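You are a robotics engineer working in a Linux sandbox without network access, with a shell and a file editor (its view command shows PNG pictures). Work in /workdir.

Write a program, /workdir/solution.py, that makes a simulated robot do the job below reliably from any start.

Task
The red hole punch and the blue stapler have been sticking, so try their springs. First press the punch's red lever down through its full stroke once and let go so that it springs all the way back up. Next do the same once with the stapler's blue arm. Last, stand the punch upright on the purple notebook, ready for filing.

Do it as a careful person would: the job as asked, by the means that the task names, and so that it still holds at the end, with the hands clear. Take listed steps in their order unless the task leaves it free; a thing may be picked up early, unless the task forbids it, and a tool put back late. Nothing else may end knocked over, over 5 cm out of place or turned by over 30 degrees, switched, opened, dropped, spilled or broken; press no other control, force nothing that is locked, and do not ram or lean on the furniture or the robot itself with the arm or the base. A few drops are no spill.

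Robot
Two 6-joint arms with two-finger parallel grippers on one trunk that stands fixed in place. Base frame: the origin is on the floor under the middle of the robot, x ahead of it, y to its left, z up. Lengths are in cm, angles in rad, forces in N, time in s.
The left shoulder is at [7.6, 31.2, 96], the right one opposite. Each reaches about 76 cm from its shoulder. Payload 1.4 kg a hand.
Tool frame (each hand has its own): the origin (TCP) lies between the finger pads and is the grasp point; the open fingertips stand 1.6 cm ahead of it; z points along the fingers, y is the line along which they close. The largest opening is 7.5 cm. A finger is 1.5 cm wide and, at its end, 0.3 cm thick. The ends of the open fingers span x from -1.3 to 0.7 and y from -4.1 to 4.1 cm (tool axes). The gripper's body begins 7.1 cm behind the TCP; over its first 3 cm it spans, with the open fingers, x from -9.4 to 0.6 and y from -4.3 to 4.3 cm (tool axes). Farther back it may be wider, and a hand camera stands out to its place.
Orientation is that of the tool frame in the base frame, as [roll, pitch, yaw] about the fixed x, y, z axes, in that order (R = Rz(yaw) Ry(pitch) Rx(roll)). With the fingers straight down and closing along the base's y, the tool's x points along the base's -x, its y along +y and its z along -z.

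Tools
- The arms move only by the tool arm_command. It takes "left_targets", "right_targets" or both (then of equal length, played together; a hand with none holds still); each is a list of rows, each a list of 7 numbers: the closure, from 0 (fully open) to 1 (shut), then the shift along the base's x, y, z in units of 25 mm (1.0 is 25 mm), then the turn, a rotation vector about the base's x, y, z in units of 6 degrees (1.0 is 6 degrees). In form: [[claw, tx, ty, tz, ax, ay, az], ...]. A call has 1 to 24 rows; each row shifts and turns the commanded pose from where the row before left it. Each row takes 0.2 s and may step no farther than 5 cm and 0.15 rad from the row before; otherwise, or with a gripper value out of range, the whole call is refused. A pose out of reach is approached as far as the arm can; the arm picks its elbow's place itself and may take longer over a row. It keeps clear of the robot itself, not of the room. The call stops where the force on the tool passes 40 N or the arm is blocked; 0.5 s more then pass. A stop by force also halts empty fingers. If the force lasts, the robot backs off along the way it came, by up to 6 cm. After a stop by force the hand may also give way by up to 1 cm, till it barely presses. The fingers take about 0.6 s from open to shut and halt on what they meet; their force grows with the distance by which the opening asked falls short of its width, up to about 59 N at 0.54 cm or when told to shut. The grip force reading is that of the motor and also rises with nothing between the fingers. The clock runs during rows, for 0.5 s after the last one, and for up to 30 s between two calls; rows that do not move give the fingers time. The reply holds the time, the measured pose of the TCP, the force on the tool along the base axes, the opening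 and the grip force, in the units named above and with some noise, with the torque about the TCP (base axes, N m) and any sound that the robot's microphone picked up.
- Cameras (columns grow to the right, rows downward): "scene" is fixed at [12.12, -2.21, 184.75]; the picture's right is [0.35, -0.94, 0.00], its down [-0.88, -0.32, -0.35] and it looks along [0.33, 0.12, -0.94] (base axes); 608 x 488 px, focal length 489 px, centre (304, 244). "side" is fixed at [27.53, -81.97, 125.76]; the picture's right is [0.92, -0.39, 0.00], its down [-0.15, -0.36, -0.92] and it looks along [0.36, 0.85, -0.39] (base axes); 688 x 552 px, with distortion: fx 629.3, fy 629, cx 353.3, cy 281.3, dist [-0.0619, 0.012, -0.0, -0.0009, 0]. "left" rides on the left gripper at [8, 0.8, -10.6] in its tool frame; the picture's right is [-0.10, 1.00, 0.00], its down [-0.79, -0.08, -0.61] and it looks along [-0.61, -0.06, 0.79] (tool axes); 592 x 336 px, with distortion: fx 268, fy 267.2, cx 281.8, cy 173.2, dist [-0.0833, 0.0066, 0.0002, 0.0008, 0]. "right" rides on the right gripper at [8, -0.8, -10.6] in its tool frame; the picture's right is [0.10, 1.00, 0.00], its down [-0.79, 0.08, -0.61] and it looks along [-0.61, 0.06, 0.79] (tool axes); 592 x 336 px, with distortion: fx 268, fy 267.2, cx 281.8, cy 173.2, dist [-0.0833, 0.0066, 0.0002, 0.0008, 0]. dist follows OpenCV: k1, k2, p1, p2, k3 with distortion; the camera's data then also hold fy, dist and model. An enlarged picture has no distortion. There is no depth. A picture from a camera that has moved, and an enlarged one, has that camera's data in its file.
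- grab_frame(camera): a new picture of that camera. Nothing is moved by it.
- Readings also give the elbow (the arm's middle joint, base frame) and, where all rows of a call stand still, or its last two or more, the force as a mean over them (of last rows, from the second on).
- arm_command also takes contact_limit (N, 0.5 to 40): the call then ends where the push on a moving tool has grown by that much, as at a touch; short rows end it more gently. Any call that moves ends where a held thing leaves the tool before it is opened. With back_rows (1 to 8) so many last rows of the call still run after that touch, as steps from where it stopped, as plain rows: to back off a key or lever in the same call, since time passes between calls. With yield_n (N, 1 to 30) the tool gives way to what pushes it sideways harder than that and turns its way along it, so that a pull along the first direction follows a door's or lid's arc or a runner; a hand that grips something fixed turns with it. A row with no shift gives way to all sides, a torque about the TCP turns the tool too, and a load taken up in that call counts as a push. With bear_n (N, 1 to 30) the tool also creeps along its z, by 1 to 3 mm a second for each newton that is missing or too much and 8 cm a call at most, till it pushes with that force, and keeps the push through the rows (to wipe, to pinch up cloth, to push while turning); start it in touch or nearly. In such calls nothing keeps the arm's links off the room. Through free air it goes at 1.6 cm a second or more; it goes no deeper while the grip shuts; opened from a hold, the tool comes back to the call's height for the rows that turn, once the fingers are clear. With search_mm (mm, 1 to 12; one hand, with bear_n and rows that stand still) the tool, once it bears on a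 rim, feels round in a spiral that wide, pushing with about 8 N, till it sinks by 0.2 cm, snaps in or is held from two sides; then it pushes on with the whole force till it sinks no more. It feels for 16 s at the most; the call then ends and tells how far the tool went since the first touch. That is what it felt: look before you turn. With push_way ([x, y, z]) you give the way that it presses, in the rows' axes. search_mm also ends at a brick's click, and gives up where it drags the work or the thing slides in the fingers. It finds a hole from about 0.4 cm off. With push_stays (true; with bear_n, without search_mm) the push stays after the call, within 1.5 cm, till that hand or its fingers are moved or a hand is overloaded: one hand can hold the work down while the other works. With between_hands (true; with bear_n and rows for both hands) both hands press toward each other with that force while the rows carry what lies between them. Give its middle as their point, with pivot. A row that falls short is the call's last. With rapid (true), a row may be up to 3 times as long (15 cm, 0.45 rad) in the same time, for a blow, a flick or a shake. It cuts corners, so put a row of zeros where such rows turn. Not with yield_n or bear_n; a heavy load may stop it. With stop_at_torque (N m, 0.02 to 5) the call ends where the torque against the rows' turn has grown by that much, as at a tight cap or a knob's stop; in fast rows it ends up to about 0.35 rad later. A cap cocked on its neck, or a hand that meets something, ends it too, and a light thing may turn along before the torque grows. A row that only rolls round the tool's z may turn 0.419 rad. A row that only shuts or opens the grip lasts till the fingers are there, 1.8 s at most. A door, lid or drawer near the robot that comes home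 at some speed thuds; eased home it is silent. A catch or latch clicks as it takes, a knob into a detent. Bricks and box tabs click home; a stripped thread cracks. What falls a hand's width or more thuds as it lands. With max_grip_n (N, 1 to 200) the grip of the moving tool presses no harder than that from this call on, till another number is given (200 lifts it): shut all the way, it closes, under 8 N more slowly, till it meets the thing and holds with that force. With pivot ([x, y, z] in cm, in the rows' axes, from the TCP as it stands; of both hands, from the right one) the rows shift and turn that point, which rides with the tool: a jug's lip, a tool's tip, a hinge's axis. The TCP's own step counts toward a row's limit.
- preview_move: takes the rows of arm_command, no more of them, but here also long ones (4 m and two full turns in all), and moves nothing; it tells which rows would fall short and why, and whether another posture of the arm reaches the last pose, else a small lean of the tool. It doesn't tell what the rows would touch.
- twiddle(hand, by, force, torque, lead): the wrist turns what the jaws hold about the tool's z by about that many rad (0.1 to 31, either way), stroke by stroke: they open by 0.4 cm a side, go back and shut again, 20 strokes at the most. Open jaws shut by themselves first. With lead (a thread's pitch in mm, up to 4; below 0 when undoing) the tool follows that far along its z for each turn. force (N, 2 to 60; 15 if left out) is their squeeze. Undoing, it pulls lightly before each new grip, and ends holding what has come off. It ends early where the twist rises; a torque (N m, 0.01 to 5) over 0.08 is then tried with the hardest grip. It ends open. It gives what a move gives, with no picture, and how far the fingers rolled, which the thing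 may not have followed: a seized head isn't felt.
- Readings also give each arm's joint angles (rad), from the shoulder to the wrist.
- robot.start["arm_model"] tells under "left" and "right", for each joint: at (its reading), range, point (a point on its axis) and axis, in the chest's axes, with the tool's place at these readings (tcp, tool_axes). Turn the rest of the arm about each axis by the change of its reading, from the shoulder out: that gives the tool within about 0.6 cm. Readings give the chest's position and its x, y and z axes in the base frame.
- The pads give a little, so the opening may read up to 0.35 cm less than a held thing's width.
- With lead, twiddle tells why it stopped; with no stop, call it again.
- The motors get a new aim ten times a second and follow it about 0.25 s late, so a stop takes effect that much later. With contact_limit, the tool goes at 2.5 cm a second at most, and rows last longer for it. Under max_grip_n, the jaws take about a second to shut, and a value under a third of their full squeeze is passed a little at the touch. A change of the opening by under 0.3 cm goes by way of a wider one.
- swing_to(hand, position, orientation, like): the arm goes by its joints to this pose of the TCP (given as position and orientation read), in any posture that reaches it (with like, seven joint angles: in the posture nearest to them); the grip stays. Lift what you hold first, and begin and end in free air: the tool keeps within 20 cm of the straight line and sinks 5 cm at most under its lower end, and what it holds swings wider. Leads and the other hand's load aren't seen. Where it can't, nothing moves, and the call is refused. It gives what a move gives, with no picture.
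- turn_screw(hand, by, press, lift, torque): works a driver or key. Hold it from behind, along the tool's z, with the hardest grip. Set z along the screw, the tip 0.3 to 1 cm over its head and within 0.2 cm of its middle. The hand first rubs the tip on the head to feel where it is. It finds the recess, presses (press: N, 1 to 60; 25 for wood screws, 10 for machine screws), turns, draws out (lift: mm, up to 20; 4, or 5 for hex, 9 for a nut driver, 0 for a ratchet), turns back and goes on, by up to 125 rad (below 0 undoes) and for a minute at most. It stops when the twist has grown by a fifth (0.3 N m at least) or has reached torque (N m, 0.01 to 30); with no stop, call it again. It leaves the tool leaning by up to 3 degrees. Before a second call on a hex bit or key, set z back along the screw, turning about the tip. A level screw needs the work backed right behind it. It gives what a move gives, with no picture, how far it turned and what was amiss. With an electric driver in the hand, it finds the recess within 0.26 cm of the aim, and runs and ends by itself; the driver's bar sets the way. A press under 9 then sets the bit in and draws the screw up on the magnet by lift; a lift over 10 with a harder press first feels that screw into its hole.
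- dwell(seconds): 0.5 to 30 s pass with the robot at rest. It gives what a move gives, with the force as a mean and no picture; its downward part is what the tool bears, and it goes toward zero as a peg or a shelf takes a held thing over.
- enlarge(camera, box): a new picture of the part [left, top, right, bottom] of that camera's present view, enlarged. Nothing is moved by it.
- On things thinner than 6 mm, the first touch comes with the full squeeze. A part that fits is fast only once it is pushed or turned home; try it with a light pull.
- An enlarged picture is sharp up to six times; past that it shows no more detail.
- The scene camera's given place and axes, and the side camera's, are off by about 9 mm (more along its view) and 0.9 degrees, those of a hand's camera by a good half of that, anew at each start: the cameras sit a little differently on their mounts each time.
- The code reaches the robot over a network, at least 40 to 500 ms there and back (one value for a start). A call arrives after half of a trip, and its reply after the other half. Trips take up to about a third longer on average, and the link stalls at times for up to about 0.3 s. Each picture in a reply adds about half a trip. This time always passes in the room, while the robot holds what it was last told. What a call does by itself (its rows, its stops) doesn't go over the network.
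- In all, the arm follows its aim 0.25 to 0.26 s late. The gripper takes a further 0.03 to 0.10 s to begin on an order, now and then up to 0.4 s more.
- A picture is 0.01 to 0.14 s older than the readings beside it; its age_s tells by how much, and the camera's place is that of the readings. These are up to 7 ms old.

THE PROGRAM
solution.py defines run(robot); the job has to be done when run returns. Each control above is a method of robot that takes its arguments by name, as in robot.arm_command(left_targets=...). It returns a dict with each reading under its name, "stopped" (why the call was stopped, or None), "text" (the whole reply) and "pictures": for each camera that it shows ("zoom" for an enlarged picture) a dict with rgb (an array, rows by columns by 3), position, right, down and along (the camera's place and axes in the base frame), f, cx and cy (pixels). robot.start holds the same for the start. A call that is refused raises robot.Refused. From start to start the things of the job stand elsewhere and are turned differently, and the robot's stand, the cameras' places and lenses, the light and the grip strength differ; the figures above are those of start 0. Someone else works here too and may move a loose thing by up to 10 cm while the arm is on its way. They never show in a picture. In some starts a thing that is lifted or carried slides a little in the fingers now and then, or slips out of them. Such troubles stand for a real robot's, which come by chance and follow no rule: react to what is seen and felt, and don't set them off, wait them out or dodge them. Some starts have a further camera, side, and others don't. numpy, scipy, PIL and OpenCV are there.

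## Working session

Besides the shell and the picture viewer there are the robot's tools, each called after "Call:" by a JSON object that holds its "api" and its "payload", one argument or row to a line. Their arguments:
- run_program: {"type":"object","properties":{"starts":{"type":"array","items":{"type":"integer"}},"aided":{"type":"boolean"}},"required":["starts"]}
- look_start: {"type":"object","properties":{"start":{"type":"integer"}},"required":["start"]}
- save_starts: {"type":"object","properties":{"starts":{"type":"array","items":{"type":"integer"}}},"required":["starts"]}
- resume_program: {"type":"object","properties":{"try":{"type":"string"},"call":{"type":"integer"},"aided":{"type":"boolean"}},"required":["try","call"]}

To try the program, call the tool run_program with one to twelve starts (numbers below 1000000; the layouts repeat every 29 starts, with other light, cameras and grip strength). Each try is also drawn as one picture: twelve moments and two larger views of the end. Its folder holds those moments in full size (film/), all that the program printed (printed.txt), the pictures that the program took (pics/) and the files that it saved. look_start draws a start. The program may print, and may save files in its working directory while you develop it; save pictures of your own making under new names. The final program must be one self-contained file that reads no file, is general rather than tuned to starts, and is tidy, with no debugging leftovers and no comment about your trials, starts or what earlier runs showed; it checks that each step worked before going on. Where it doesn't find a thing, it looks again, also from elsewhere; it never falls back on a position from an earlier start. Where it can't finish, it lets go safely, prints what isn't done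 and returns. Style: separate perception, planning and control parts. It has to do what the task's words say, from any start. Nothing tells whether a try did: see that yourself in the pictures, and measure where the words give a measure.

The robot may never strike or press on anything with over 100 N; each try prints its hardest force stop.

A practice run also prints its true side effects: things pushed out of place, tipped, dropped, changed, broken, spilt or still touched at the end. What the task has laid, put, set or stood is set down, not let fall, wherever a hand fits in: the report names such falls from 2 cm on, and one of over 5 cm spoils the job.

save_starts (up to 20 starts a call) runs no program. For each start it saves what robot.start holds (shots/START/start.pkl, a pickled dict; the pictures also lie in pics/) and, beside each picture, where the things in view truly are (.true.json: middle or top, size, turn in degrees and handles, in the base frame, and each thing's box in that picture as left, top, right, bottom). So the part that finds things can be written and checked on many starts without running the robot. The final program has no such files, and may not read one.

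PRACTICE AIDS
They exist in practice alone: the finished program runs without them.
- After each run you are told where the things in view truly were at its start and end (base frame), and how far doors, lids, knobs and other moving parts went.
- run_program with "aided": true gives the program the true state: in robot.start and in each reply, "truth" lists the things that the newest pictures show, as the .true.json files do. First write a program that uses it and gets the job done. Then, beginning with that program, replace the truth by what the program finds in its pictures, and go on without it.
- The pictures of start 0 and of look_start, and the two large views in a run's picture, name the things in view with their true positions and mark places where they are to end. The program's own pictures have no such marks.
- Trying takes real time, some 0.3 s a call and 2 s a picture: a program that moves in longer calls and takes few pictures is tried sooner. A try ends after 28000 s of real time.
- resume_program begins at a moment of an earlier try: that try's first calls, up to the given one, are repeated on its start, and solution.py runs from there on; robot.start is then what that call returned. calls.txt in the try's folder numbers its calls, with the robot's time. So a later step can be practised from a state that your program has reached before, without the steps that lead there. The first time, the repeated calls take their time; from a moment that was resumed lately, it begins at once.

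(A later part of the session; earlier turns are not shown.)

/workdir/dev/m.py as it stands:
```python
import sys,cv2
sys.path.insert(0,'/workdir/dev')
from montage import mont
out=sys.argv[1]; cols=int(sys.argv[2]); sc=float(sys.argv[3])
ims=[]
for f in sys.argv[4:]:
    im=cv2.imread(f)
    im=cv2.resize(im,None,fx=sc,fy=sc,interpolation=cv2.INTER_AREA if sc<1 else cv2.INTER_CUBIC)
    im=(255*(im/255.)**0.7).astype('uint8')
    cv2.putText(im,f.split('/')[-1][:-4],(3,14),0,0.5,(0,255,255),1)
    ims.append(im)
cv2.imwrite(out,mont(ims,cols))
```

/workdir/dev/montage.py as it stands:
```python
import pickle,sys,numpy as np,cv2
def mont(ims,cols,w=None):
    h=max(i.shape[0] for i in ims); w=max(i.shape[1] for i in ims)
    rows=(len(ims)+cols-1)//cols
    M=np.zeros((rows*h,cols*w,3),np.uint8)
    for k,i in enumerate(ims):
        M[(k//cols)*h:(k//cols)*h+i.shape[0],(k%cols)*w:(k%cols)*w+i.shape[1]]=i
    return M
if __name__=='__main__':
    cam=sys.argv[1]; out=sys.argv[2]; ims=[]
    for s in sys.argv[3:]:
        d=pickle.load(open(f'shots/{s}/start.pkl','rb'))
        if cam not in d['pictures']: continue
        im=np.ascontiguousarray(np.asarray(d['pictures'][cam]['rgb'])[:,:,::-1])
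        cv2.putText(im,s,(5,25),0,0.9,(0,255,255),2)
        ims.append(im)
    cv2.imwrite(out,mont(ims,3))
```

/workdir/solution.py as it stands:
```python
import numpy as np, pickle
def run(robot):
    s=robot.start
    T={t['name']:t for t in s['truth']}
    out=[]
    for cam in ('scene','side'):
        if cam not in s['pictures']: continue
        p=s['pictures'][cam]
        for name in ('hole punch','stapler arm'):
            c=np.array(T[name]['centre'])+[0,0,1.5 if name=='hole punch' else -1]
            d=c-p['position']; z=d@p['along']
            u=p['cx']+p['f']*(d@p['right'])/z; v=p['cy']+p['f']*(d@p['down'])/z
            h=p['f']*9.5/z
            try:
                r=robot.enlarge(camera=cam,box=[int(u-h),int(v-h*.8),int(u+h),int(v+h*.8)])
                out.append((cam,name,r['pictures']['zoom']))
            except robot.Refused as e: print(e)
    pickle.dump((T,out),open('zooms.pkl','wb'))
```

View /workdir/dev/m1.png

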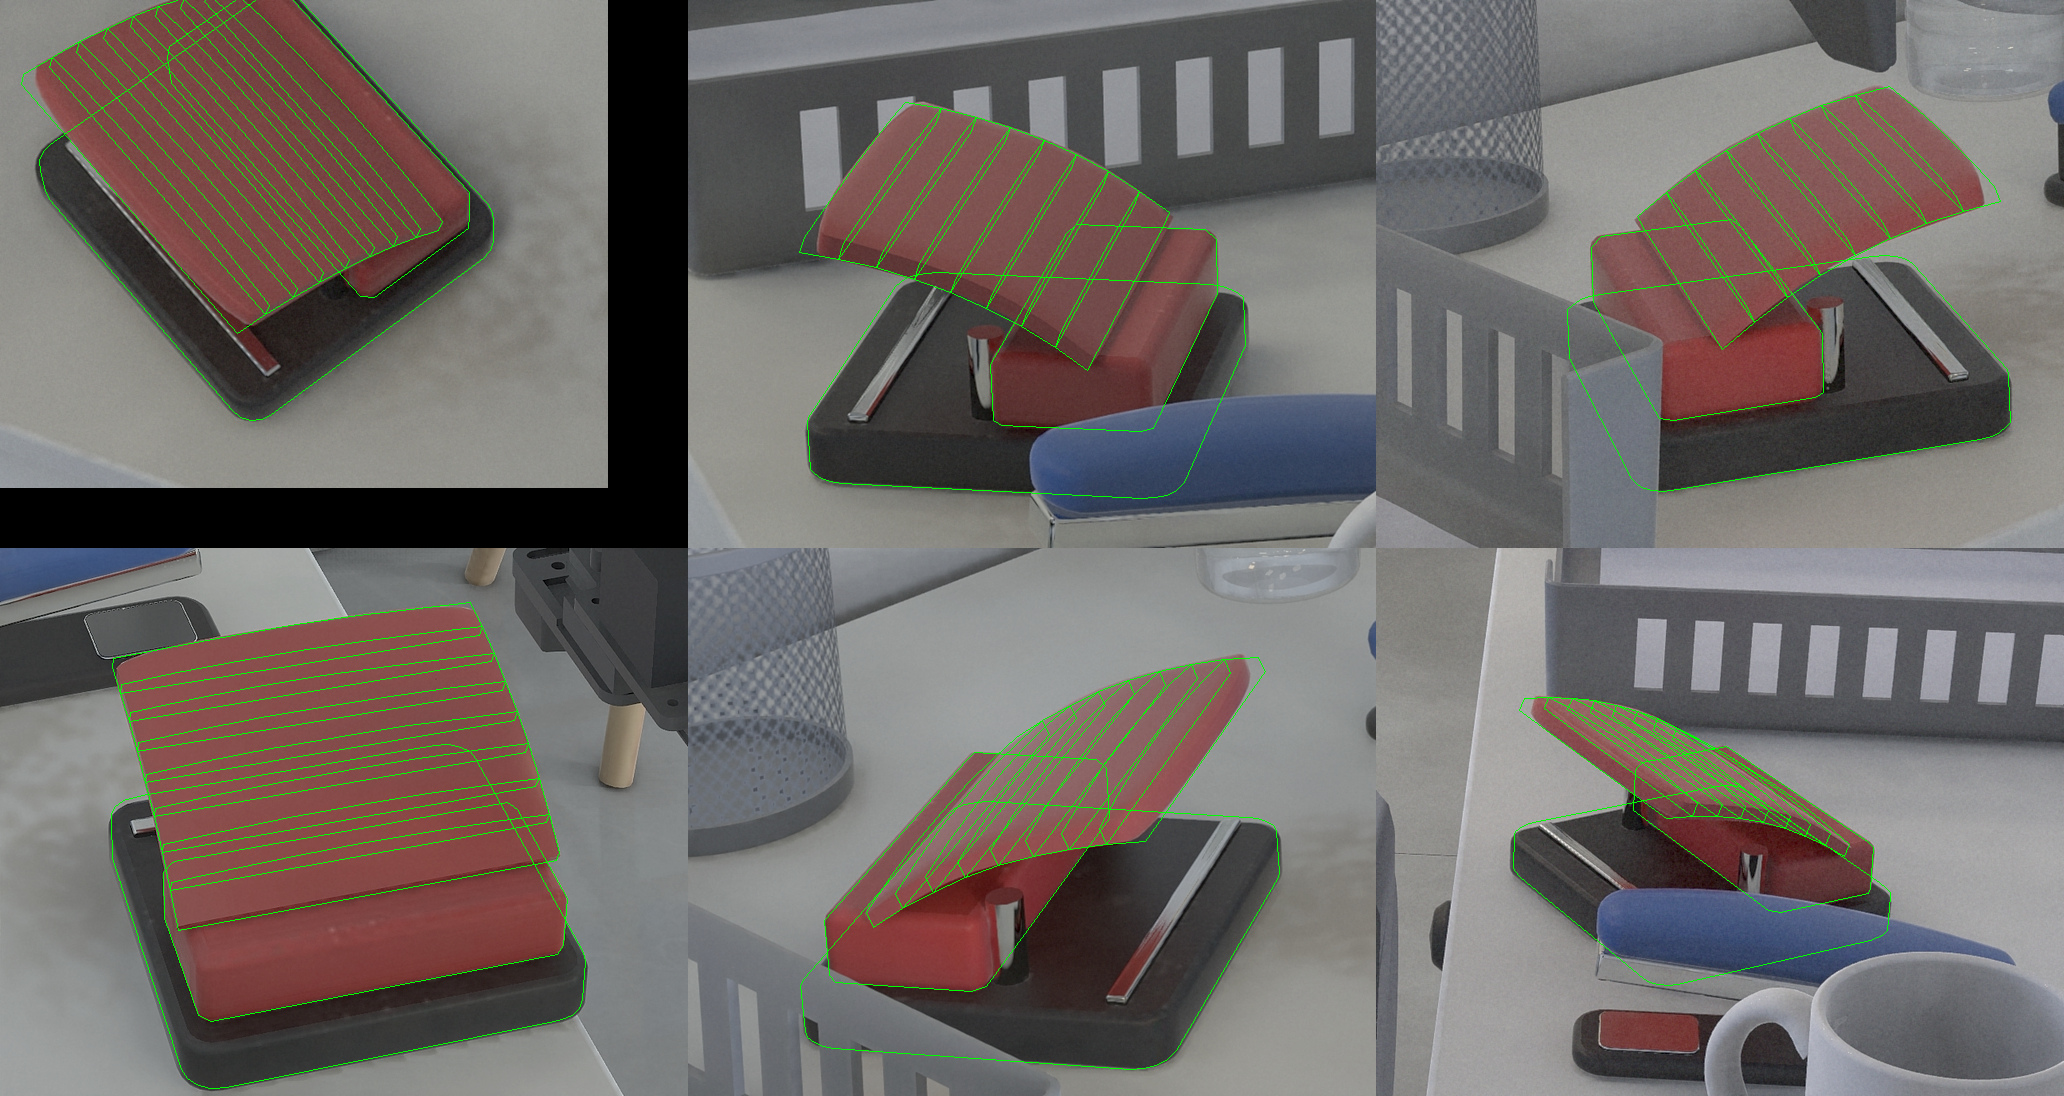

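```bash
cd /workdir; cat > dev/lib0.py <<'E'
import numpy as np, cv2, pickle
from scipy.spatial.transform import Rotation as Rot
def rot(axis,a): return Rot.from_rotvec(np.asarray(axis,float)*a).as_matrix()
def unit(v): v=np.asarray(v,float); return v/np.linalg.norm(v)
def pose(R,p):
    T=np.eye(4); T[:3,:3]=R; T[:3,3]=p; return T
def apply(T,P): return np.asarray(P,float)@T[:3,:3].T+T[:3,3]
def angle_about(n,a,b): return np.arctan2(n@np.cross(a,b),a@b-(a@n)*(b@n))
class Kin:
    J=[0,1,3,4,5,6]
    def __init__(s,start,side):
        m=start['arm_model'][side]; c=np.array(start['chest position'])
        s.at=np.array(m['at'])[s.J]; s.range=np.array(m['range'])[s.J]
        s.p=np.array(m['point'])[s.J]+c; s.a=np.array([unit(m['axis'][j]) for j in s.J])
        s.T0=pose(Rot.from_matrix(np.array(m['tool_axes']).T).as_matrix(),np.array(m['tcp'])+c)
        s.W=s.p[5]+s.a[5]*((s.p[4]-s.p[5])@s.a[5])
    def fk(s,q):
        T=np.eye(4); pts=[]
        for a,p,d in zip(s.a,s.p,q-s.at):
            pts.append(apply(T,p)); R=rot(a,d); T=T@pose(R,p-R@p)
        return T@s.T0,np.array(pts)
    def ik(s,T):
        a,p=s.a,s.p; D=T@np.linalg.inv(s.T0); W=apply(D,s.W); n=a[1]
        d0=angle_about(a[0],s.W-p[0],W-p[0]); R1=rot(a[0],d0)
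        M=R1.T@D[:3,:3]; v=M@a[5]; sg=np.sign(n@np.cross(a[4],a[5]))
        d4=sg*(np.arcsin(np.clip(n@v,-1,1))-np.arcsin(n@a[5])); R4=rot(a[4],d4)
        phi=angle_about(n,R4@a[5],v); Rp=rot(n,phi)
        d5=angle_about(a[5],a[4],(Rp@R4).T@M@a[4])
        P=R1.T@(W-p[0])+p[0]-Rp@(s.W-p[3])-p[1]
        u,f=p[2]-p[1],p[3]-p[2]; lu,lf,L=map(np.linalg.norm,(u,f,P))
        c=(L*L-lu*lu-lf*lf)/(2*lu*lf)
        if abs(c)>1: return None
        b0=angle_about(n,u,f); d2=np.sign(b0)*np.arccos(c)-b0
        d1=angle_about(n,u+rot(n,d2)@f,P)
        q=s.at+[d0,d1,d2,phi-d1-d2,d4,d5]; mid=s.range.mean(1)
        return (q-mid+np.pi)%(2*np.pi)-np.pi+mid
    def margin(s,q): return -9 if q is None else min((q-s.range[:,0]).min(),(s.range[:,1]-q).min())
class Arm:
    def __init__(s,robot,side):
        s.robot=robot; s.side=side; s.r=robot.start; s.kin=Kin(robot.start,side) if 'arm_model' in robot.start else None; s.claw=1-s.r[side+'_gripper_width']/7.5
        s.claw=float(np.clip(s.claw,0,1))
    def get(s,k): return np.array(s.r[s.side+'_'+k])
    @property
    def T(s): return pose(Rot.from_euler('xyz',s.get('orientation')).as_matrix(),s.get('position'))
    def rows(s,rows,**kw):
        s.r=s.robot.arm_command(**{s.side+'_targets':[[float(x) for x in r] for r in rows]},**kw); return s.r
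    def shift(s,dp,dr=(0,0,0),step=2.0,n=None,hold=0,**kw):
        dp=np.array(dp,float); dr=np.array(dr,float)
        n=n or int(max(1,np.ceil(np.linalg.norm(dp)/step),np.ceil(np.linalg.norm(dr)/.12)))
        rows=[[s.claw,*(dp/n/2.5),*(dr/n/np.radians(6))]]*n+[[s.claw,0,0,0,0,0,0]]*hold
        for i in range(0,len(rows),24):
            s.rows(rows[i:i+24],**kw)
            if s.r['stopped']: break
        return s.r
    def err(s,T): return T[:3,3]-s.T[:3,3],Rot.from_matrix(T[:3,:3]@s.T[:3,:3].T).as_rotvec()
    def goto(s,T,it=1,**kw):
        for i in range(it): s.shift(*s.err(T),**kw)
        return s.r
    def swing(s,T):
        q=s.kin.ik(T); like=np.insert(q,2,0).tolist()
        s.r=s.robot.swing_to(hand=s.side,position=T[:3,3].tolist(),orientation=Rot.from_matrix(T[:3,:3]).as_euler('xyz').tolist(),like=like); return s.r
    def grip(s,c,n=3,**kw):
        s.claw=c; return s.rows([[c,0,0,0,0,0,0]]*n,**kw)
    def show(s,tag=''):
        print(tag,'t',s.r['clock'],'p',s.get('position'),'F',s.get('wrist_force'),'M',s.get('torque'),'w',s.get('gripper_width'),s.get('finger_force'),s.r['stopped'] or '')
def truth(r): return {t['name']:t for t in r.get('truth',[])}
def punch_pose(t): return pose(rot([0,0,1],np.radians(t['yaw'])),[*t['centre'][:2],t['foot_top_z'][0]])
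def tool_R(az,slope,roll=0):
    z=np.array([np.cos(az)*np.cos(slope),np.sin(az)*np.cos(slope),-np.sin(slope)]); y=np.array([-np.sin(az),np.cos(az),0])
    return rot(z,roll)@np.c_[np.cross(y,z),y,z]
def zoom(robot,cam,c,half):
    p=robot.start['pictures'][cam]; d=np.array(c)-p['position']; z=d@p['along']
    u=p['cx']+p['f']*(d@p['right'])/z; v=p['cy']+p['f']*(d@p['down'])/z; h=p['f']*half/z
    H,W=p['rgb'].shape[:2]
    return robot.enlarge(camera=cam,box=[max(0,int(u-h)),max(0,int(v-h*.8)),min(W,int(u+h)),min(H,int(v+h*.8))])
E
cat > dev/exp1.py <<'E'
def run(robot):
    np.set_printoptions(precision=2,suppress=True)
    L=Arm(robot,'left'); t=truth(robot.start); P=punch_pose(t['hole punch'])
    h=np.array(t['hole punch lever']['handles'][0]); 
    az=np.arctan2(h[1]-30,h[0]-6)
    T=pose(tool_R(az,np.radians(65)),h+[0,0,8]); T[:3,3]-=1.6*T[:3,2]
    print(L.kin.ik(T))
    L.grip(1.0); print(L.r['text'],list(L.r['pictures']))
    L.swing(T); L.show('swing'); print(L.err(T)); print(L.r['text'])
    L.goto(T); L.show(); print(L.err(T))
    L.goto(T); L.show(); print(L.err(T))
    L.shift([0,0,-6]); L.show()
    for i in range(14):
        L.shift([0,0,-.5],hold=2); L.show(str(i)); tt=truth(L.r); print('    ',tt.get('hole punch lever',{}).get('now'),tt.get('hole punch',{}).get('centre'))
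        if L.r['stopped']: break
    print(L.r['text'])
    zoom(robot,'side',h+[0,0,5],18)
    L.shift([0,0,10]); L.show()
E
cat dev/lib0.py dev/exp1.py > solution.py
python3 - <<'E'
import sys; sys.path.insert(0,'dev')
from lib0 import *
s=pickle.load(open('shots/6/start.pkl','rb'))
for side in('left','right'):
    k=Kin(s,side); rng=np.random.default_rng(0); E=[]
    for i in range(200):
        q=np.array([rng.uniform(-1,1),rng.uniform(0,1.5),rng.uniform(.2,2.5),rng.uniform(-1.4,1.4),rng.uniform(.3,2.8),rng.uniform(-2,2)])
        q2=k.ik(k.fk(q)[0]); E.append(np.abs(q2-q).max() if q2 is not None else 9)
    print(np.percentile(E,[50,90,100]))
    for q3 in (0.035,1,2,3.05): print(q3,np.linalg.norm(np.diff(k.fk(np.array([0,0,q3,0,1.57,0]))[1][[1,3]],axis=0)))
    print(k.fk(np.array([0,0,1.57,0,1.57,0])))
E
```

```text
[1.61442813e-04 6.39588310e-04 9.00000000e+00]
0.035 51.3548052390872
1 47.94912806003547
2 32.91351047256402
3.05 8.608457487056071
(array([[ 1.01390762e-03,  8.12586150e-04,  9.99999156e-01,
         5.65189035e+01],
       [ 5.57666540e-05,  9.99999668e-01, -8.12643108e-04,
         2.99953094e+01],
       [-9.99999484e-01,  5.65905520e-05,  1.01386197e-03,
         1.24061086e+02],
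       [ 0.00000000e+00,  0.00000000e+00,  0.00000000e+00,
         1.00000000e+00]]), array([[  5.99      ,  30.01      ,  91.92      ],
       [  7.99002483,  30.00917991,  96.01      ],
       [  7.98945302,  30.00372994, 122.41375863],
       [ 32.48228154,  30.01272283, 128.43794905],
       [ 39.88508414,  30.0114987 , 132.39413562],
       [ 43.41249607,  30.0136061 , 128.44284968]]))
[0.00018618 0.00074992 0.05347608]
0.035 51.35252839605402
1 47.94814242375011
2 32.91384704432326
3.05 8.60848003723868
(array([[ 7.06826172e-04, -7.72184930e-04,  9.99999452e-01,
         5.65217514e+01],
       [ 8.86482902e-06,  9.99999702e-01,  7.72178857e-04,
        -2.99790990e+01],
       [-9.99999750e-01,  8.31902794e-06,  7.06832807e-04,
         1.24048923e+02],
       [ 0.00000000e+00,  0.00000000e+00,  0.00000000e+00,
         1.00000000e+00]]), array([[  5.99      , -29.99      ,  91.92      ],
       [  7.99002479, -29.99091993,  96.01      ],
       [  7.99063788, -29.98754994, 122.4046678 ],
       [ 32.49000575, -29.98762421, 128.43187063],
       [ 39.88892453, -29.989553  , 132.38394567],
       [ 43.42003973, -29.98097006, 128.4349519 ]]))
```

Call:
{"api": "run_program", "payload": {
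  "starts": [13],
  "aided": true
}}

```text
start 13: the program ran to its end; ended at 24 s after 21 calls; force stops 0; side effects: none; picture: runs/004_start13/film.png
truly, at the start (base frame, cm): hole punch lever middle [53.3, 20.4, 85.8], turned to -0.0 degrees (shut 0.0, open 16.0); stapler arm middle [59.1, 10.0, 84.1], turned to -0.0 degrees (shut 0.0, open 9.0); hole punch middle [54.3, 20.7, 81.9], turned -71.0 degrees; notebook middle [58.6, -19.4, 80.6], turned -87.0 degrees; sponge middle [58.7, -40.0, 81.6]; mug middle [60.7, -3.0, 84.7], turned 150.0 degrees; spray bottle middle [76.7, -38.0, 93.5], turned -90.0 degrees; spray bottle trigger middle [76.7, -34.3, 102.5], turned to -0.0 degrees (shut 0.0, open 20.0); tumbler middle [78.7, -10.0, 84.6], turned 0.0 degrees
truly, at the end (base frame, cm): hole punch lever middle [53.5, 20.4, 85.8], turned to -0.0 degrees (shut 0.0, open 16.0); stapler arm middle [59.1, 10.0, 84.1], turned to -0.0 degrees (shut 0.0, open 9.0); hole punch middle [54.5, 20.7, 81.9], turned -71.0 degrees; notebook middle [58.6, -19.4, 80.6], turned -87.0 degrees; stapler middle [59.0, 10.0, 81.6], turned 0.0 degrees; sponge middle [58.7, -40.0, 81.6]; mug middle [60.7, -3.0, 84.7], turned 150.0 degrees; pencil pot middle [79.7, 27.0, 84.9], turned 0.0 degrees; top sideboard drawer middle [61.1, 20.0, 63.0], slid to 0.0 (shut 0.0, open 30.8); water bottle middle [78.7, 3.0, 90.6], turned -90.0 degrees; lid middle [78.7, 3.0, 101.0], turned -90.0 degrees; blank sheet of paper middle [66.7, 51.0, 80.4], its own corners [[51.9, 40.5, 80.4], [81.5, 40.5, 80.4], [81.5, 61.5, 80.4], [51.9, 61.5, 80.4]], 100% lying open; spray bottle middle [76.7, -38.0, 93.5], turned -90.0 degrees; paper tray middle [66.7, 51.0,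 83.2], turned -90.0 degrees; spray bottle trigger middle [76.7, -34.3, 102.5], turned to -0.0 degrees (shut 0.0, open 20.0); tumbler middle [78.7, -10.0, 84.6], turned 0.0 degrees
truly, parts that move: hole punch lever turns from 0 (shut) to 16 (open) degrees: -0 at the start, -0 to 11.6 on the way, -0 at the end; stapler arm turns from 0 (shut) to 9 (open) degrees: -0 at the start, -0 to -0 on the way, -0 at the end; spray bottle trigger turns from 0 (shut) to 20 (open) degrees: -0 at the start, -0 to -0 on the way, -0 at the end; top sideboard drawer slides from 0 (shut) to 308 (open) mm: 0 at the start, 0 to 0 on the way, 0 at the end
t 6.8 p [50.62 19.56 90.5 ] F [0.1 0.  2.2] M [ 0.    0.04 -0.02] w 0.0 42.8 
     -0.0 [54.3, 20.7, 81.9]
1 t 8.0 p [50.58 19.58 90.  ] F [-0.7 -0.5  3. ] M [ 0.03  0.04 -0.04] w 0.0 43.8 
     -0.0 [54.3, 20.7, 81.9]
2 t 9.1 p [50.71 19.53 89.48] F [-0.6 -0.2  1.3] M [ 0.06  0.05 -0.04] w 0.0 43.1 
     -0.0 [54.3, 20.7, 81.9]
3 t 10.3 p [50.63 19.6  89.05] F [ 0.3 -0.4  1.7] M [0.03 0.03 0.01] w 0.0 43.4 
     -0.0 [54.3, 20.7, 81.9]
4 t 11.4 p [50.67 19.54 88.73] F [-3.   0.6  1.7] M [ 0.04  0.03 -0.04] w 0.0 43.1 
     -0.0 [54.3, 20.7, 81.9]
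5 t 12.6 p [50.87 19.56 88.62] F [ 0.  -0.3  4.7] M [0.04 0.08 0.01] w 0.0 42.7 
     0.2 [54.3, 20.7, 81.9]
6 t 13.8 p [51.02 19.53 88.4 ] F [ 0.4 -0.4  5.3] M [0.06 0.07 0.02] w 0.0 42.7 
     1.5 [54.4, 20.7, 81.9]
7 t 14.9 p [51.09 19.49 88.16] F [ 0.1 -0.6  5.3] M [0.05 0.06 0.02] w 0.0 43.0 
     3.2 [54.4, 20.7, 81.9]
8 t 16.1 p [51.15 19.46 88.05] F [-0.8  0.3  6.7] M [0.08 0.06 0.02] w 0.0 43.1 
     3.8 [54.4, 20.7, 81.9]
9 t 17.2 p [51.28 19.45 87.96] F [-2.8  0.3  8.3] M [0.06 0.08 0.06] w 0.0 42.8 
     4.2 [54.4, 20.7, 81.9]
10 t 18.4 p [51.33 19.41 87.71] F [-1.6  1.   8.9] M [0.05 0.08 0.02] w 0.0 43.4 
     6.3 [54.5, 20.7, 81.9]
11 t 19.6 p [51.26 19.4  87.51] F [-3.2  1.  10.5] M [ 0.05  0.11 -0.02] w 0.0 42.9 
     7.8 [54.5, 20.7, 81.9]
12 t 20.7 p [51.2  19.4  87.27] F [-3.8  0.4 12. ] M [ 0.04  0.07 -0.02] w 0.0 42.8 
     9.7 [54.5, 20.7, 81.9]
13 t 21.9 p [51.13 19.38 87.03] F [-5.2  1.3 11.8] M [0.04 0.08 0.02] w 0.0 43.5 
     11.6 [54.5, 20.7, 81.9]
clock: 21.9
left_position: [51.13, 19.38, 87.03]
left_orientation: [-3.135, 0.489, 2.918]
left_wrist_force: [-5.2, 1.3, 11.8]
left_mean force: [-4.17, 0.26, 13.14]
left_torque: [0.04, 0.08, 0.02]
left_gripper_width: 0.0
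left_finger_force: 43.5
left_joint angles: [0.229, 0.524, 0.0, 1.632, 0.496, 1.567, 0.005]
left_elbow: [20.8, 26.51, 118.89]
right_position: [39.74, -30.07, 88.48]
right_orientation: [3.136, 0.004, 3.141]
right_wrist_force: [-0.3, -0.3, -0.2]
right_mean force: [0.06, 0.02, 0.24]
right_torque: [0.01, -0.01, -0.02]
right_gripper_width: 7.49
right_finger_force: 0.1
right_joint angles: [-0.003, 0.466, 0.0, 1.628, 1.044, 1.566, -0.005]
right_elbow: [19.91, -30.12, 119.6]
left joints allow a turn about the tool's z of: [2.094, -2.094]
chest position: [-0.04, -0.01, 95.99]
chest axes: [[1.0, 0.0, 0.0003], [0.0, 1.0, 0.0001], [-0.0003, -0.0001, 1.0]]
 t 23.6 p [50.36 19.62 92.58] F [-4.3  1.8 -3.3] M [-0.01 -0.08 -0.05] w 0.0 43.4
```

```bash
cd /workdir; d=$(ls -d runs/*_start13 | tail -1); echo $d; cat $d/printed.txt; ls $d/pics | head -20; cat $d/calls.txt | head -8
```

```text
runs/004_start13
[ 0.23  0.47  1.31  0.93  1.57 -0.  ]
clock: 1.6
left_position: [23.15, 48.23, 103.34]
left_orientation: [3.131, 0.0, -3.138]
left_wrist_force: [0.1, 0.6, -0.5]
left_mean force: [-0.12, -0.15, -0.05]
left_torque: [-0.02, -0.02, -0.01]
left_gripper_width: 0.0
left_finger_force: 43.1
left_joint angles: [-0.698, 0.051, 0.0, 1.56, 1.524, 1.58, -0.693]
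left_elbow: [8.61, 32.1, 122.41]
right_position: [39.74, -30.07, 88.48]
right_orientation: [3.136, 0.004, 3.141]
right_wrist_force: [-0.6, 0.4, -0.5]
right_mean force: [-0.07, -0.03, 0.19]
right_torque: [0.01, -0.01, 0.0]
right_gripper_width: 7.49
right_finger_force: 0.1
right_joint angles: [-0.003, 0.466, 0.0, 1.628, 1.044, 1.566, -0.005]
right_elbow: [19.89, -30.1, 119.6]
left joints allow a turn about the tool's z of: [1.396, -2.967]
chest position: [-0.01, 0.0, 95.99]
chest axes: [[1.0, 0.0, 0.0], [0.0, 1.0, 0.0], [0.0, 0.0, 1.0]] []
swing t 3.0 p [49.9  19.58 96.96] F [-1.1 -1.1  0.8] M [ 0.01  0.07 -0.09] w 0.0 42.8 
(array([ 0.24,  0.07, -0.31]), array([-0.  ,  0.  ,  0.01]))
clock: 3.0
left_position: [49.9, 19.58, 96.96]
left_orientation: [3.138, 0.44, 2.897]
left_wrist_force: [-1.1, -1.1, 0.8]
left_torque: [0.01, 0.07, -0.09]
left_gripper_width: 0.0
left_finger_force: 42.8
left_joint angles: [0.234, 0.457, 0.0, 1.319, 0.925, 1.571, -0.009]
left_elbow: [19.3, 26.81, 119.73]
right_position: [39.73, -30.08, 88.48]
right_orientation: [3.136, 0.004, 3.141]
right_wrist_force: [-0.8, -0.5, 0.3]
right_torque: [0.01, -0.01, -0.03]
right_gripper_width: 7.49
right_finger_force: 0.1
right_joint angles: [-0.003, 0.466, 0.0, 1.628, 1.044, 1.566, -0.005]
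right_elbow: [19.8, -30.1, 119.6]
chest position: [-0.01, 0.0, 95.99]
chest axes: [[1.0, -0.0002, 0.0], [0.0002, 1.0, 0.0], [0.0, 0.0, 1.0]]
 t 3.7 p [50.   19.62 96.51] F [-5.7  0.2 -1.4] M [ 0.01  0.03 -0.05] w 0.0 43.1 
(array([0.14, 0.03, 0.14]), array([ 0.  , -0.01, -0.  ]))
 t 4.5 p [50.31 19.65 96.68] F [-6.7  0.9 -1.7] M [ 0.02 -0.02  0.04] w 0.0 43.0 
(array([-0.17,  0.  , -0.03]), array([-0.,  0., -0.]))
 t 5.6 p [50.6  19.5  91.03] F [1.  0.2 2. ] M [ 0.01  0.09 -0.05] w 0.0 43.1 
0 t 6.8 p [50.62 19.56 90.5 ] F [0.1 0.  2.2] M [ 0.    0.04 -0.02] w 0.0 42.8 
     -0.0 [54.3, 20.7, 81.9]
1 t 8.0 p [50.58 19.58 90.  ] F [-0.7 -0.5  3. ] M [ 0.03  0.04 -0.04] w 0.0 43.8 
     -0.0 [54.3, 20.7, 81.9]
2 t 9.1 p [50.71 19.53 89.48] F [-0.6 -0.2  1.3] M [ 0.06  0.05 -0.04] w 0.0 43.1 
     -0.0 [54.3, 20.7, 81.9]
3 t 10.3 p [50.63 19.6  89.05] F [ 0.3 -0.4  1.7] M [0.03 0.03 0.01] w 0.0 43.4 
     -0.0 [54.3, 20.7, 81.9]
4 t 11.4 p [50.67 19.54 88.73] F [-3.   0.6  1.7] M [ 0.04  0.03 -0.04] w 0.0 43.1 
     -0.0 [54.3, 20.7, 81.9]
5 t 12.6 p [50.87 19.56 88.62] F [ 0.  -0.3  4.7] M [0.04 0.08 0.01] w 0.0 42.7 
     0.2 [54.3, 20.7, 81.9]
6 t 13.8 p [51.02 19.53 88.4 ] F [ 0.4 -0.4  5.3] M [0.06 0.07 0.02] w 0.0 42.7 
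     1.5 [54.4, 20.7, 81.9]
7 t 14.9 p [51.09 19.49 88.16] F [ 0.1 -0.6  5.3] M [0.05 0.06 0.02] w 0.0 43.0 
     3.2 [54.4, 20.7, 81.9]
8 t 16.1 p [51.15 19.46 88.05] F [-0.8  0.3  6.7] M [0.08 0.06 0.02] w 0.0 43.1 
     3.8 [54.4, 20.7, 81.9]
9 t 17.2 p [51.28 19.45 87.96] F [-2.8  0.3  8.3] M [0.06 0.08 0.06] w 0.0 42.8 
     4.2 [54.4, 20.7, 81.9]
10 t 18.4 p [51.33 19.41 87.71] F [-1.6  1.   8.9] M [0.05 0.08 0.02] w 0.0 43.4 
     6.3 [54.5, 20.7, 81.9]
11 t 19.6 p [51.26 19.4  87.51] F [-3.2  1.  10.5] M [ 0.05  0.11 -0.02] w 0.0 42.9 
     7.8 [54.5, 20.7, 81.9]
12 t 20.7 p [51.2  19.4  87.27] F [-3.8  0.4 12. ] M [ 0.04  0.07 -0.02] w 0.0 42.8 
     9.7 [54.5, 20.7, 81.9]
13 t 21.9 p [51.13 19.38 87.03] F [-5.2  1.3 11.8] M [0.04 0.08 0.02] w 0.0 43.5 
     11.6 [54.5, 20.7, 81.9]
clock: 21.9
left_position: [51.13, 19.38, 87.03]
left_orientation: [-3.135, 0.489, 2.918]
left_wrist_force: [-5.2, 1.3, 11.8]
left_mean force: [-4.17, 0.26, 13.14]
left_torque: [0.04, 0.08, 0.02]
left_gripper_width: 0.0
left_finger_force: 43.5
left_joint angles: [0.229, 0.524, 0.0, 1.632, 0.496, 1.567, 0.005]
left_elbow: [20.8, 26.51, 118.89]
right_position: [39.74, -30.07, 88.48]
right_orientation: [3.136, 0.004, 3.141]
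right_wrist_force: [-0.3, -0.3, -0.2]
right_mean force: [0.06, 0.02, 0.24]
right_torque: [0.01, -0.01, -0.02]
right_gripper_width: 7.49
right_finger_force: 0.1
right_joint angles: [-0.003, 0.466, 0.0, 1.628, 1.044, 1.566, -0.005]
right_elbow: [19.91, -30.12, 119.6]
left joints allow a turn about the tool's z of: [2.094, -2.094]
chest position: [-0.04, -0.01, 95.99]
chest axes: [[1.0, 0.0, 0.0003], [0.0, 1.0, 0.0001], [-0.0003, -0.0001, 1.0]]
 t 23.6 p [50.36 19.62 92.58] F [-4.3  1.8 -3.3] M [-0.01 -0.08 -0.05] w 0.0 43.4 
000_left.json
000_left.png
000_right.json
000_right.png
000_scene.json
000_scene.png
000_side.json
000_side.png
023_zoom.json
023_zoom.png
1 1.6 s arm_command
2 3.0 s swing_to
3 3.7 s arm_command
4 4.5 s arm_command
5 5.6 s arm_command
6 6.8 s arm_command
7 8.0 s arm_command
8 9.1 s arm_command
```

```bash
cd /workdir; cat >> dev/lib0.py <<'E'
np.set_printoptions(precision=2,suppress=True,linewidth=200)
def log(*a):
    with open('log.txt','a') as f: print(*a,file=f)
def show(s,tag='',names=()):
    tt=truth(s.r); ex=[]
    for n in names:
        t=tt.get(n,{}); ex.append(t.get('now') if 'now' in t else (t.get('centre'),t.get('yaw'),t.get('tilt')))
    log(tag,'p',s.get('position'),'F',np.array(s.r.get(s.side+'_mean force',s.r[s.side+'_wrist_force'])).round(1),'w',s.get('gripper_width'),s.r['stopped'] or '',*ex)
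E
cat > dev/exp2.py <<'E'
def press(robot,L,t,names):
    h=np.array(t['handles'][0]); piv=np.array(t['pivot']); ax=unit(t['axis'])
    az=np.arctan2(h[1]-30,h[0]-6)
    R=tool_R(az,np.radians(65))
    T=pose(R,h+[0,0,6]); T[:3,3]-=1.6*T[:3,2]
    L.swing(T); L.goto(T); L.shift([0,0,-4.5])
    ang=np.radians(np.linspace(0,t['shut_open'][1],9)); arc=np.array([piv+rot(ax,a)@(h-piv) for a in ang])[::-1]
    for i in range(18):
        tip=apply(L.T,[0,0,1.6]); want=np.array([np.interp(tip[2]-.3,arc[:,2],arc[:,k]) for k in (0,1)])
        L.shift([*(0.9*(want-tip[:2])),-.9],hold=2); show(L,str(i),names)
        if L.r['stopped'] or L.r['left_mean force'][2]>27: break
    zoom(robot,'side',h+[0,0,5],15); robot.grab_frame(camera='left')
    L.shift([0,0,15],hold=2); show(L,'up',names)
def run(robot):
    L=Arm(robot,'left'); t=truth(robot.start)
    L.grip(1.0)
    press(robot,L,t['hole punch lever'],['hole punch lever','hole punch'])
    press(robot,L,t['stapler arm'],['stapler arm','stapler'])
    P=punch_pose(truth(robot.grab_frame(camera='scene'))['hole punch'])
    G=P@pose(tool_R(np.pi/2,np.radians(15),np.pi/2),[0,-3.7,6.9])
    names=['hole punch lever','hole punch']
    L.grip(.45)
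    pre=G@pose(np.eye(3),[0,0,-6]); up=pre.copy(); up[2,3]+=10
    log(L.kin.ik(G))
    L.swing(up); L.goto(pre,2); show(L,'pre',names); log(L.err(pre))
    robot.grab_frame(camera='left'); zoom(robot,'side',pre[:3,3]-8*pre[:3,2],18); zoom(robot,'scene',pre[:3,3]-8*pre[:3,2],18)
    L.goto(G,2); show(L,'in',names);log(L.err(G))
    robot.grab_frame(camera='left')
    L.grip(1.0,5); show(L,'grip',names)
    robot.grab_frame(camera='left'); zoom(robot,'side',G[:3,3],12)
    L.shift([0,0,6],hold=2); show(L,'lift',names)
    robot.grab_frame(camera='left'); zoom(robot,'side',G[:3,3]+[0,0,3],12)
    L.r=robot.dwell(seconds=5); show(L,'dwell',names)
    L.shift([0,0,-6.5],hold=2); show(L,'down',names)
    L.grip(.45); L.shift(-6*G[:3,2]); show(L,'out',names)
E
cat dev/lib0.py dev/exp2.py > solution.py
```

```text
(no output)
```

Call:
{"api": "run_program", "payload": {
  "starts": [13],
  "aided": true
}}

```text
start 13: the program ran to its end; ended at 70 s after 63 calls; force stops 0; side effects: none; picture: runs/005_start13/film.png
truly, at the start (base frame, cm): hole punch lever middle [53.3, 20.4, 85.8], turned to -0.0 degrees (shut 0.0, open 16.0); stapler arm middle [59.1, 10.0, 84.1], turned to -0.0 degrees (shut 0.0, open 9.0); hole punch middle [54.3, 20.7, 81.9], turned -71.0 degrees; notebook middle [58.6, -19.4, 80.6], turned -87.0 degrees; sponge middle [58.7, -40.0, 81.6]; mug middle [60.7, -3.0, 84.7], turned 150.0 degrees; spray bottle middle [76.7, -38.0, 93.5], turned -90.0 degrees; spray bottle trigger middle [76.7, -34.3, 102.5], turned to -0.0 degrees (shut 0.0, open 20.0); tumbler middle [78.7, -10.0, 84.6], turned 0.0 degrees
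truly, at the end (base frame, cm): hole punch lever middle [58.4, 26.9, 85.8], turned to -0.0 degrees (shut 0.0, open 16.0); stapler arm middle [59.4, 9.9, 84.1], turned to -0.0 degrees (shut 0.0, open 9.0); hole punch middle [59.3, 27.4, 81.9], turned -62.0 degrees; notebook middle [58.6, -19.4, 80.6], turned -87.0 degrees; stapler middle [59.2, 9.9, 81.6], turned 0.0 degrees; sponge middle [58.7, -40.0, 81.6]; top sideboard drawer middle [61.1, 20.0, 63.0], slid to 0.0 (shut 0.0, open 30.8); mug middle [60.7, -3.0, 84.7], turned 150.0 degrees; pencil pot middle [79.7, 27.0, 84.9], turned 0.0 degrees; blank sheet of paper middle [66.7, 51.0, 80.4], its own corners [[51.9, 40.5, 80.4], [81.5, 40.5, 80.4], [81.5, 61.5, 80.4], [51.9, 61.5, 80.4]], 100% lying open; paper tray middle [66.7, 51.0, 83.2], turned -90.0 degrees; water bottle middle [78.7, 3.0, 90.6], turned -90.0 degrees; lid middle [78.7, 3.0, 101.0], turned -90.0 degrees; spray bottle middle [76.7, -38.0, 93.5], turned -90.0 degrees; spray bottle trigger middle [76.7, -34.3, 102.5], turned to -0.0 degrees (shut 0.0, open 20.0); desk lamp plug middle [88.8, 36.0, 97.0], turned -90.0 degrees
truly, parts that move: hole punch lever turns from 0 (shut) to 16 (open) degrees: -0 at the start, -0 to 0.5 on the way, -0 at the end; stapler arm turns from 0 (shut) to 9 (open) degrees: -0 at the start, -0 to 9 on the way, -0 at the end; spray bottle trigger turns from 0 (shut) to 20 (open) degrees: -0 at the start, -0 to -0 on the way, -0 at the end; top sideboard drawer slides from 0 (shut) to 308 (open) mm: 0 at the start, 0 to 0 on the way, 0 at the end
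```

```bash
cd /workdir; d=$(ls -d runs/*_start13 | tail -1); echo $d; cat $d/log.txt; python3 dev/m.py dev/m1.png 3 0.9 $(ls $d/pics/*.png | grep -v '/000_')
```

```text
runs/005_start13
0 p [50.1  19.67 89.54] F [ 1.1 -0.3  1.9] w 0.0  -0.0 ([59.3, 27.4, 81.9], -63.0, 0)
1 p [50.28 19.65 88.67] F [-0.2 -0.5  2. ] w 0.0  -0.0 ([59.3, 27.4, 81.9], -63.0, 0)
2 p [49.97 19.66 87.72] F [ 1.1 -0.3  1.6] w 0.0  -0.0 ([59.3, 27.4, 81.9], -63.0, 0)
3 p [49.75 19.53 86.69] F [2.  0.3 1.6] w 0.0  -0.0 ([59.3, 27.4, 81.9], -63.0, 0)
4 p [49.36 19.59 85.84] F [1.8 0.2 1.6] w 0.0  -0.0 ([59.3, 27.4, 81.9], -63.0, 0)
5 p [49.49 19.35 85.01] F [0.6 0.7 1.7] w 0.0  -0.0 ([59.3, 27.4, 81.9], -63.0, 0)
6 p [49.37 19.41 84.08] F [-0.2  0.7  2.2] w 0.0  -0.0 ([59.3, 27.4, 81.9], -63.0, 0)
7 p [49.31 19.39 83.29] F [0.  0.6 2.3] w 0.0  -0.0 ([59.3, 27.4, 81.9], -63.0, 0)
8 p [49.25 19.4  82.28] F [0.  0.4 2.2] w 0.0  -0.0 ([59.3, 27.4, 81.9], -63.0, 0)
9 p [49.48 19.33 81.43] F [-1.1  0.8  2.1] w 0.0  -0.0 ([59.3, 27.4, 81.9], -63.0, 0)
10 p [49.48 19.35 81.4 ] F [-0.8  0.6  7.7] w 0.0  -0.0 ([59.3, 27.4, 81.9], -63.0, 0)
11 p [49.49 19.39 81.39] F [-0.5  0.7 11.6] w 0.0  -0.0 ([59.3, 27.4, 81.9], -63.0, 0)
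12 p [49.47 19.37 81.35] F [-2.7  0.8 16.2] w 0.0  -0.0 ([59.3, 27.4, 81.9], -63.0, 0)
13 p [49.47 19.43 81.29] F [-5.6  1.1 20.4] w 0.0  -0.0 ([59.3, 27.4, 81.9], -63.0, 0)
14 p [49.46 19.4  81.25] F [-9.5  2.8 24.7] w 0.0  -0.0 ([59.3, 27.4, 81.9], -63.0, 0)
15 p [49.43 19.35 81.19] F [-11.    3.2  29.2] w 0.0  -0.0 ([59.3, 27.4, 81.9], -63.0, 0)
up p [48.53 19.63 89.68] F [-0.7  0.3 -3. ] w 0.0  -0.0 ([59.3, 27.4, 81.9], -63.0, 0)
0 p [54.37 10.21 87.98] F [ 3.2 -1.6  2. ] w 0.0  -0.0 ([59.0, 10.0, 81.6], 0.0, 0)
1 p [54.34 10.3  87.35] F [-0.9  0.3  2.7] w 0.0  0.2 ([59.0, 10.0, 81.6], 0.0, 0)
2 p [54.2  10.32 86.76] F [-1.6  0.1  3.5] w 0.0  3.3 ([59.0, 10.0, 81.6], 0.0, 0)
3 p [54.09 10.28 86.26] F [-0.9  0.3  4.9] w 0.0  5.7 ([59.0, 10.0, 81.6], 0.0, 0)
4 p [53.98 10.27 85.73] F [-4.1  1.5  5.7] w 0.0  8.5 ([59.0, 10.0, 81.6], 0.0, 0)
5 p [53.98 10.25 85.59] F [-2.4  1.3  9.7] w 0.0  9.0 ([59.0, 10.0, 81.6], 0.0, 0)
6 p [54.03 10.3  85.53] F [-3.6  1.4 13.1] w 0.0  9.0 ([59.0, 10.0, 81.6], 0.0, 0)
7 p [54.01 10.26 85.5 ] F [-1.7  0.8 16.7] w 0.0  9.0 ([59.1, 10.0, 81.6], 0.0, 0)
8 p [54.   10.22 85.45] F [-3.5  1.6 19.4] w 0.0  9.0 ([59.1, 10.0, 81.6], 0.0, 0)
9 p [54.06 10.25 85.41] F [-6.6  2.7 22. ] w 0.0  9.0 ([59.1, 10.0, 81.6], 0.0, 0)
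10 p [54.08 10.22 85.37] F [-7.6  3.1 24.4] w 0.0  9.0 ([59.1, 9.9, 81.6], 0.0, 0)
11 p [54.08 10.22 85.32] F [-10.    4.1  26.7] w 0.0  9.0 ([59.2, 9.9, 81.6], 0.0, 0)
12 p [54.06 10.23 85.05] F [-11.2   4.5  28.7] w 0.0  9.0 ([59.2, 9.9, 81.6], 0.0, 0)
up p [53.86 10.46 90.86] F [-0.7  0.7 -2.1] w 0.0  -0.0 ([59.2, 9.9, 81.6], 0.0, 0)
[ 0.39  0.76  2.05 -0.84  2.39 -1.28]
pre p [50.62 23.03 88.39] F [-1.   0.9  1.9] w 4.13  -0.0 ([59.3, 27.4, 81.9], -63.0, 0)
(array([0.22, 0.06, 0.06]), array([-0.01, -0.  , -0.  ]))
in p [56.08 25.72 86.93] F [-3.6  0.8  2.8] w 4.13  -0.0 ([59.3, 27.4, 81.9], -63.0, 0)
(array([-0.08,  0.  , -0.03]), array([ 0., -0.,  0.]))
grip p [56.06 25.76 86.89] F [-2.9  0.5  1.9] w 0.94  0.1 ([59.4, 27.4, 82.2], -61.0, 3)
lift p [55.54 25.78 89.82] F [ 3.1 -1.3 -6.8] w 0.94  -0.0 ([58.5, 27.4, 84.7], -62.0, 3)
dwell p [55.52 25.79 89.82] F [ 2.4 -1.  -5.7] w 0.94  -0.0 ([58.5, 27.4, 84.7], -62.0, 4)
down p [56.   25.8  86.73] F [-5.8  0.1  5. ] w 0.94  0.5 ([59.3, 27.5, 82.0], -61.0, 2)
out p [51.31 23.16 87.21] F [ 2.5  0.  -4.5] w 4.13  -0.0 ([59.3, 27.4, 81.9], -62.0, 0)
```

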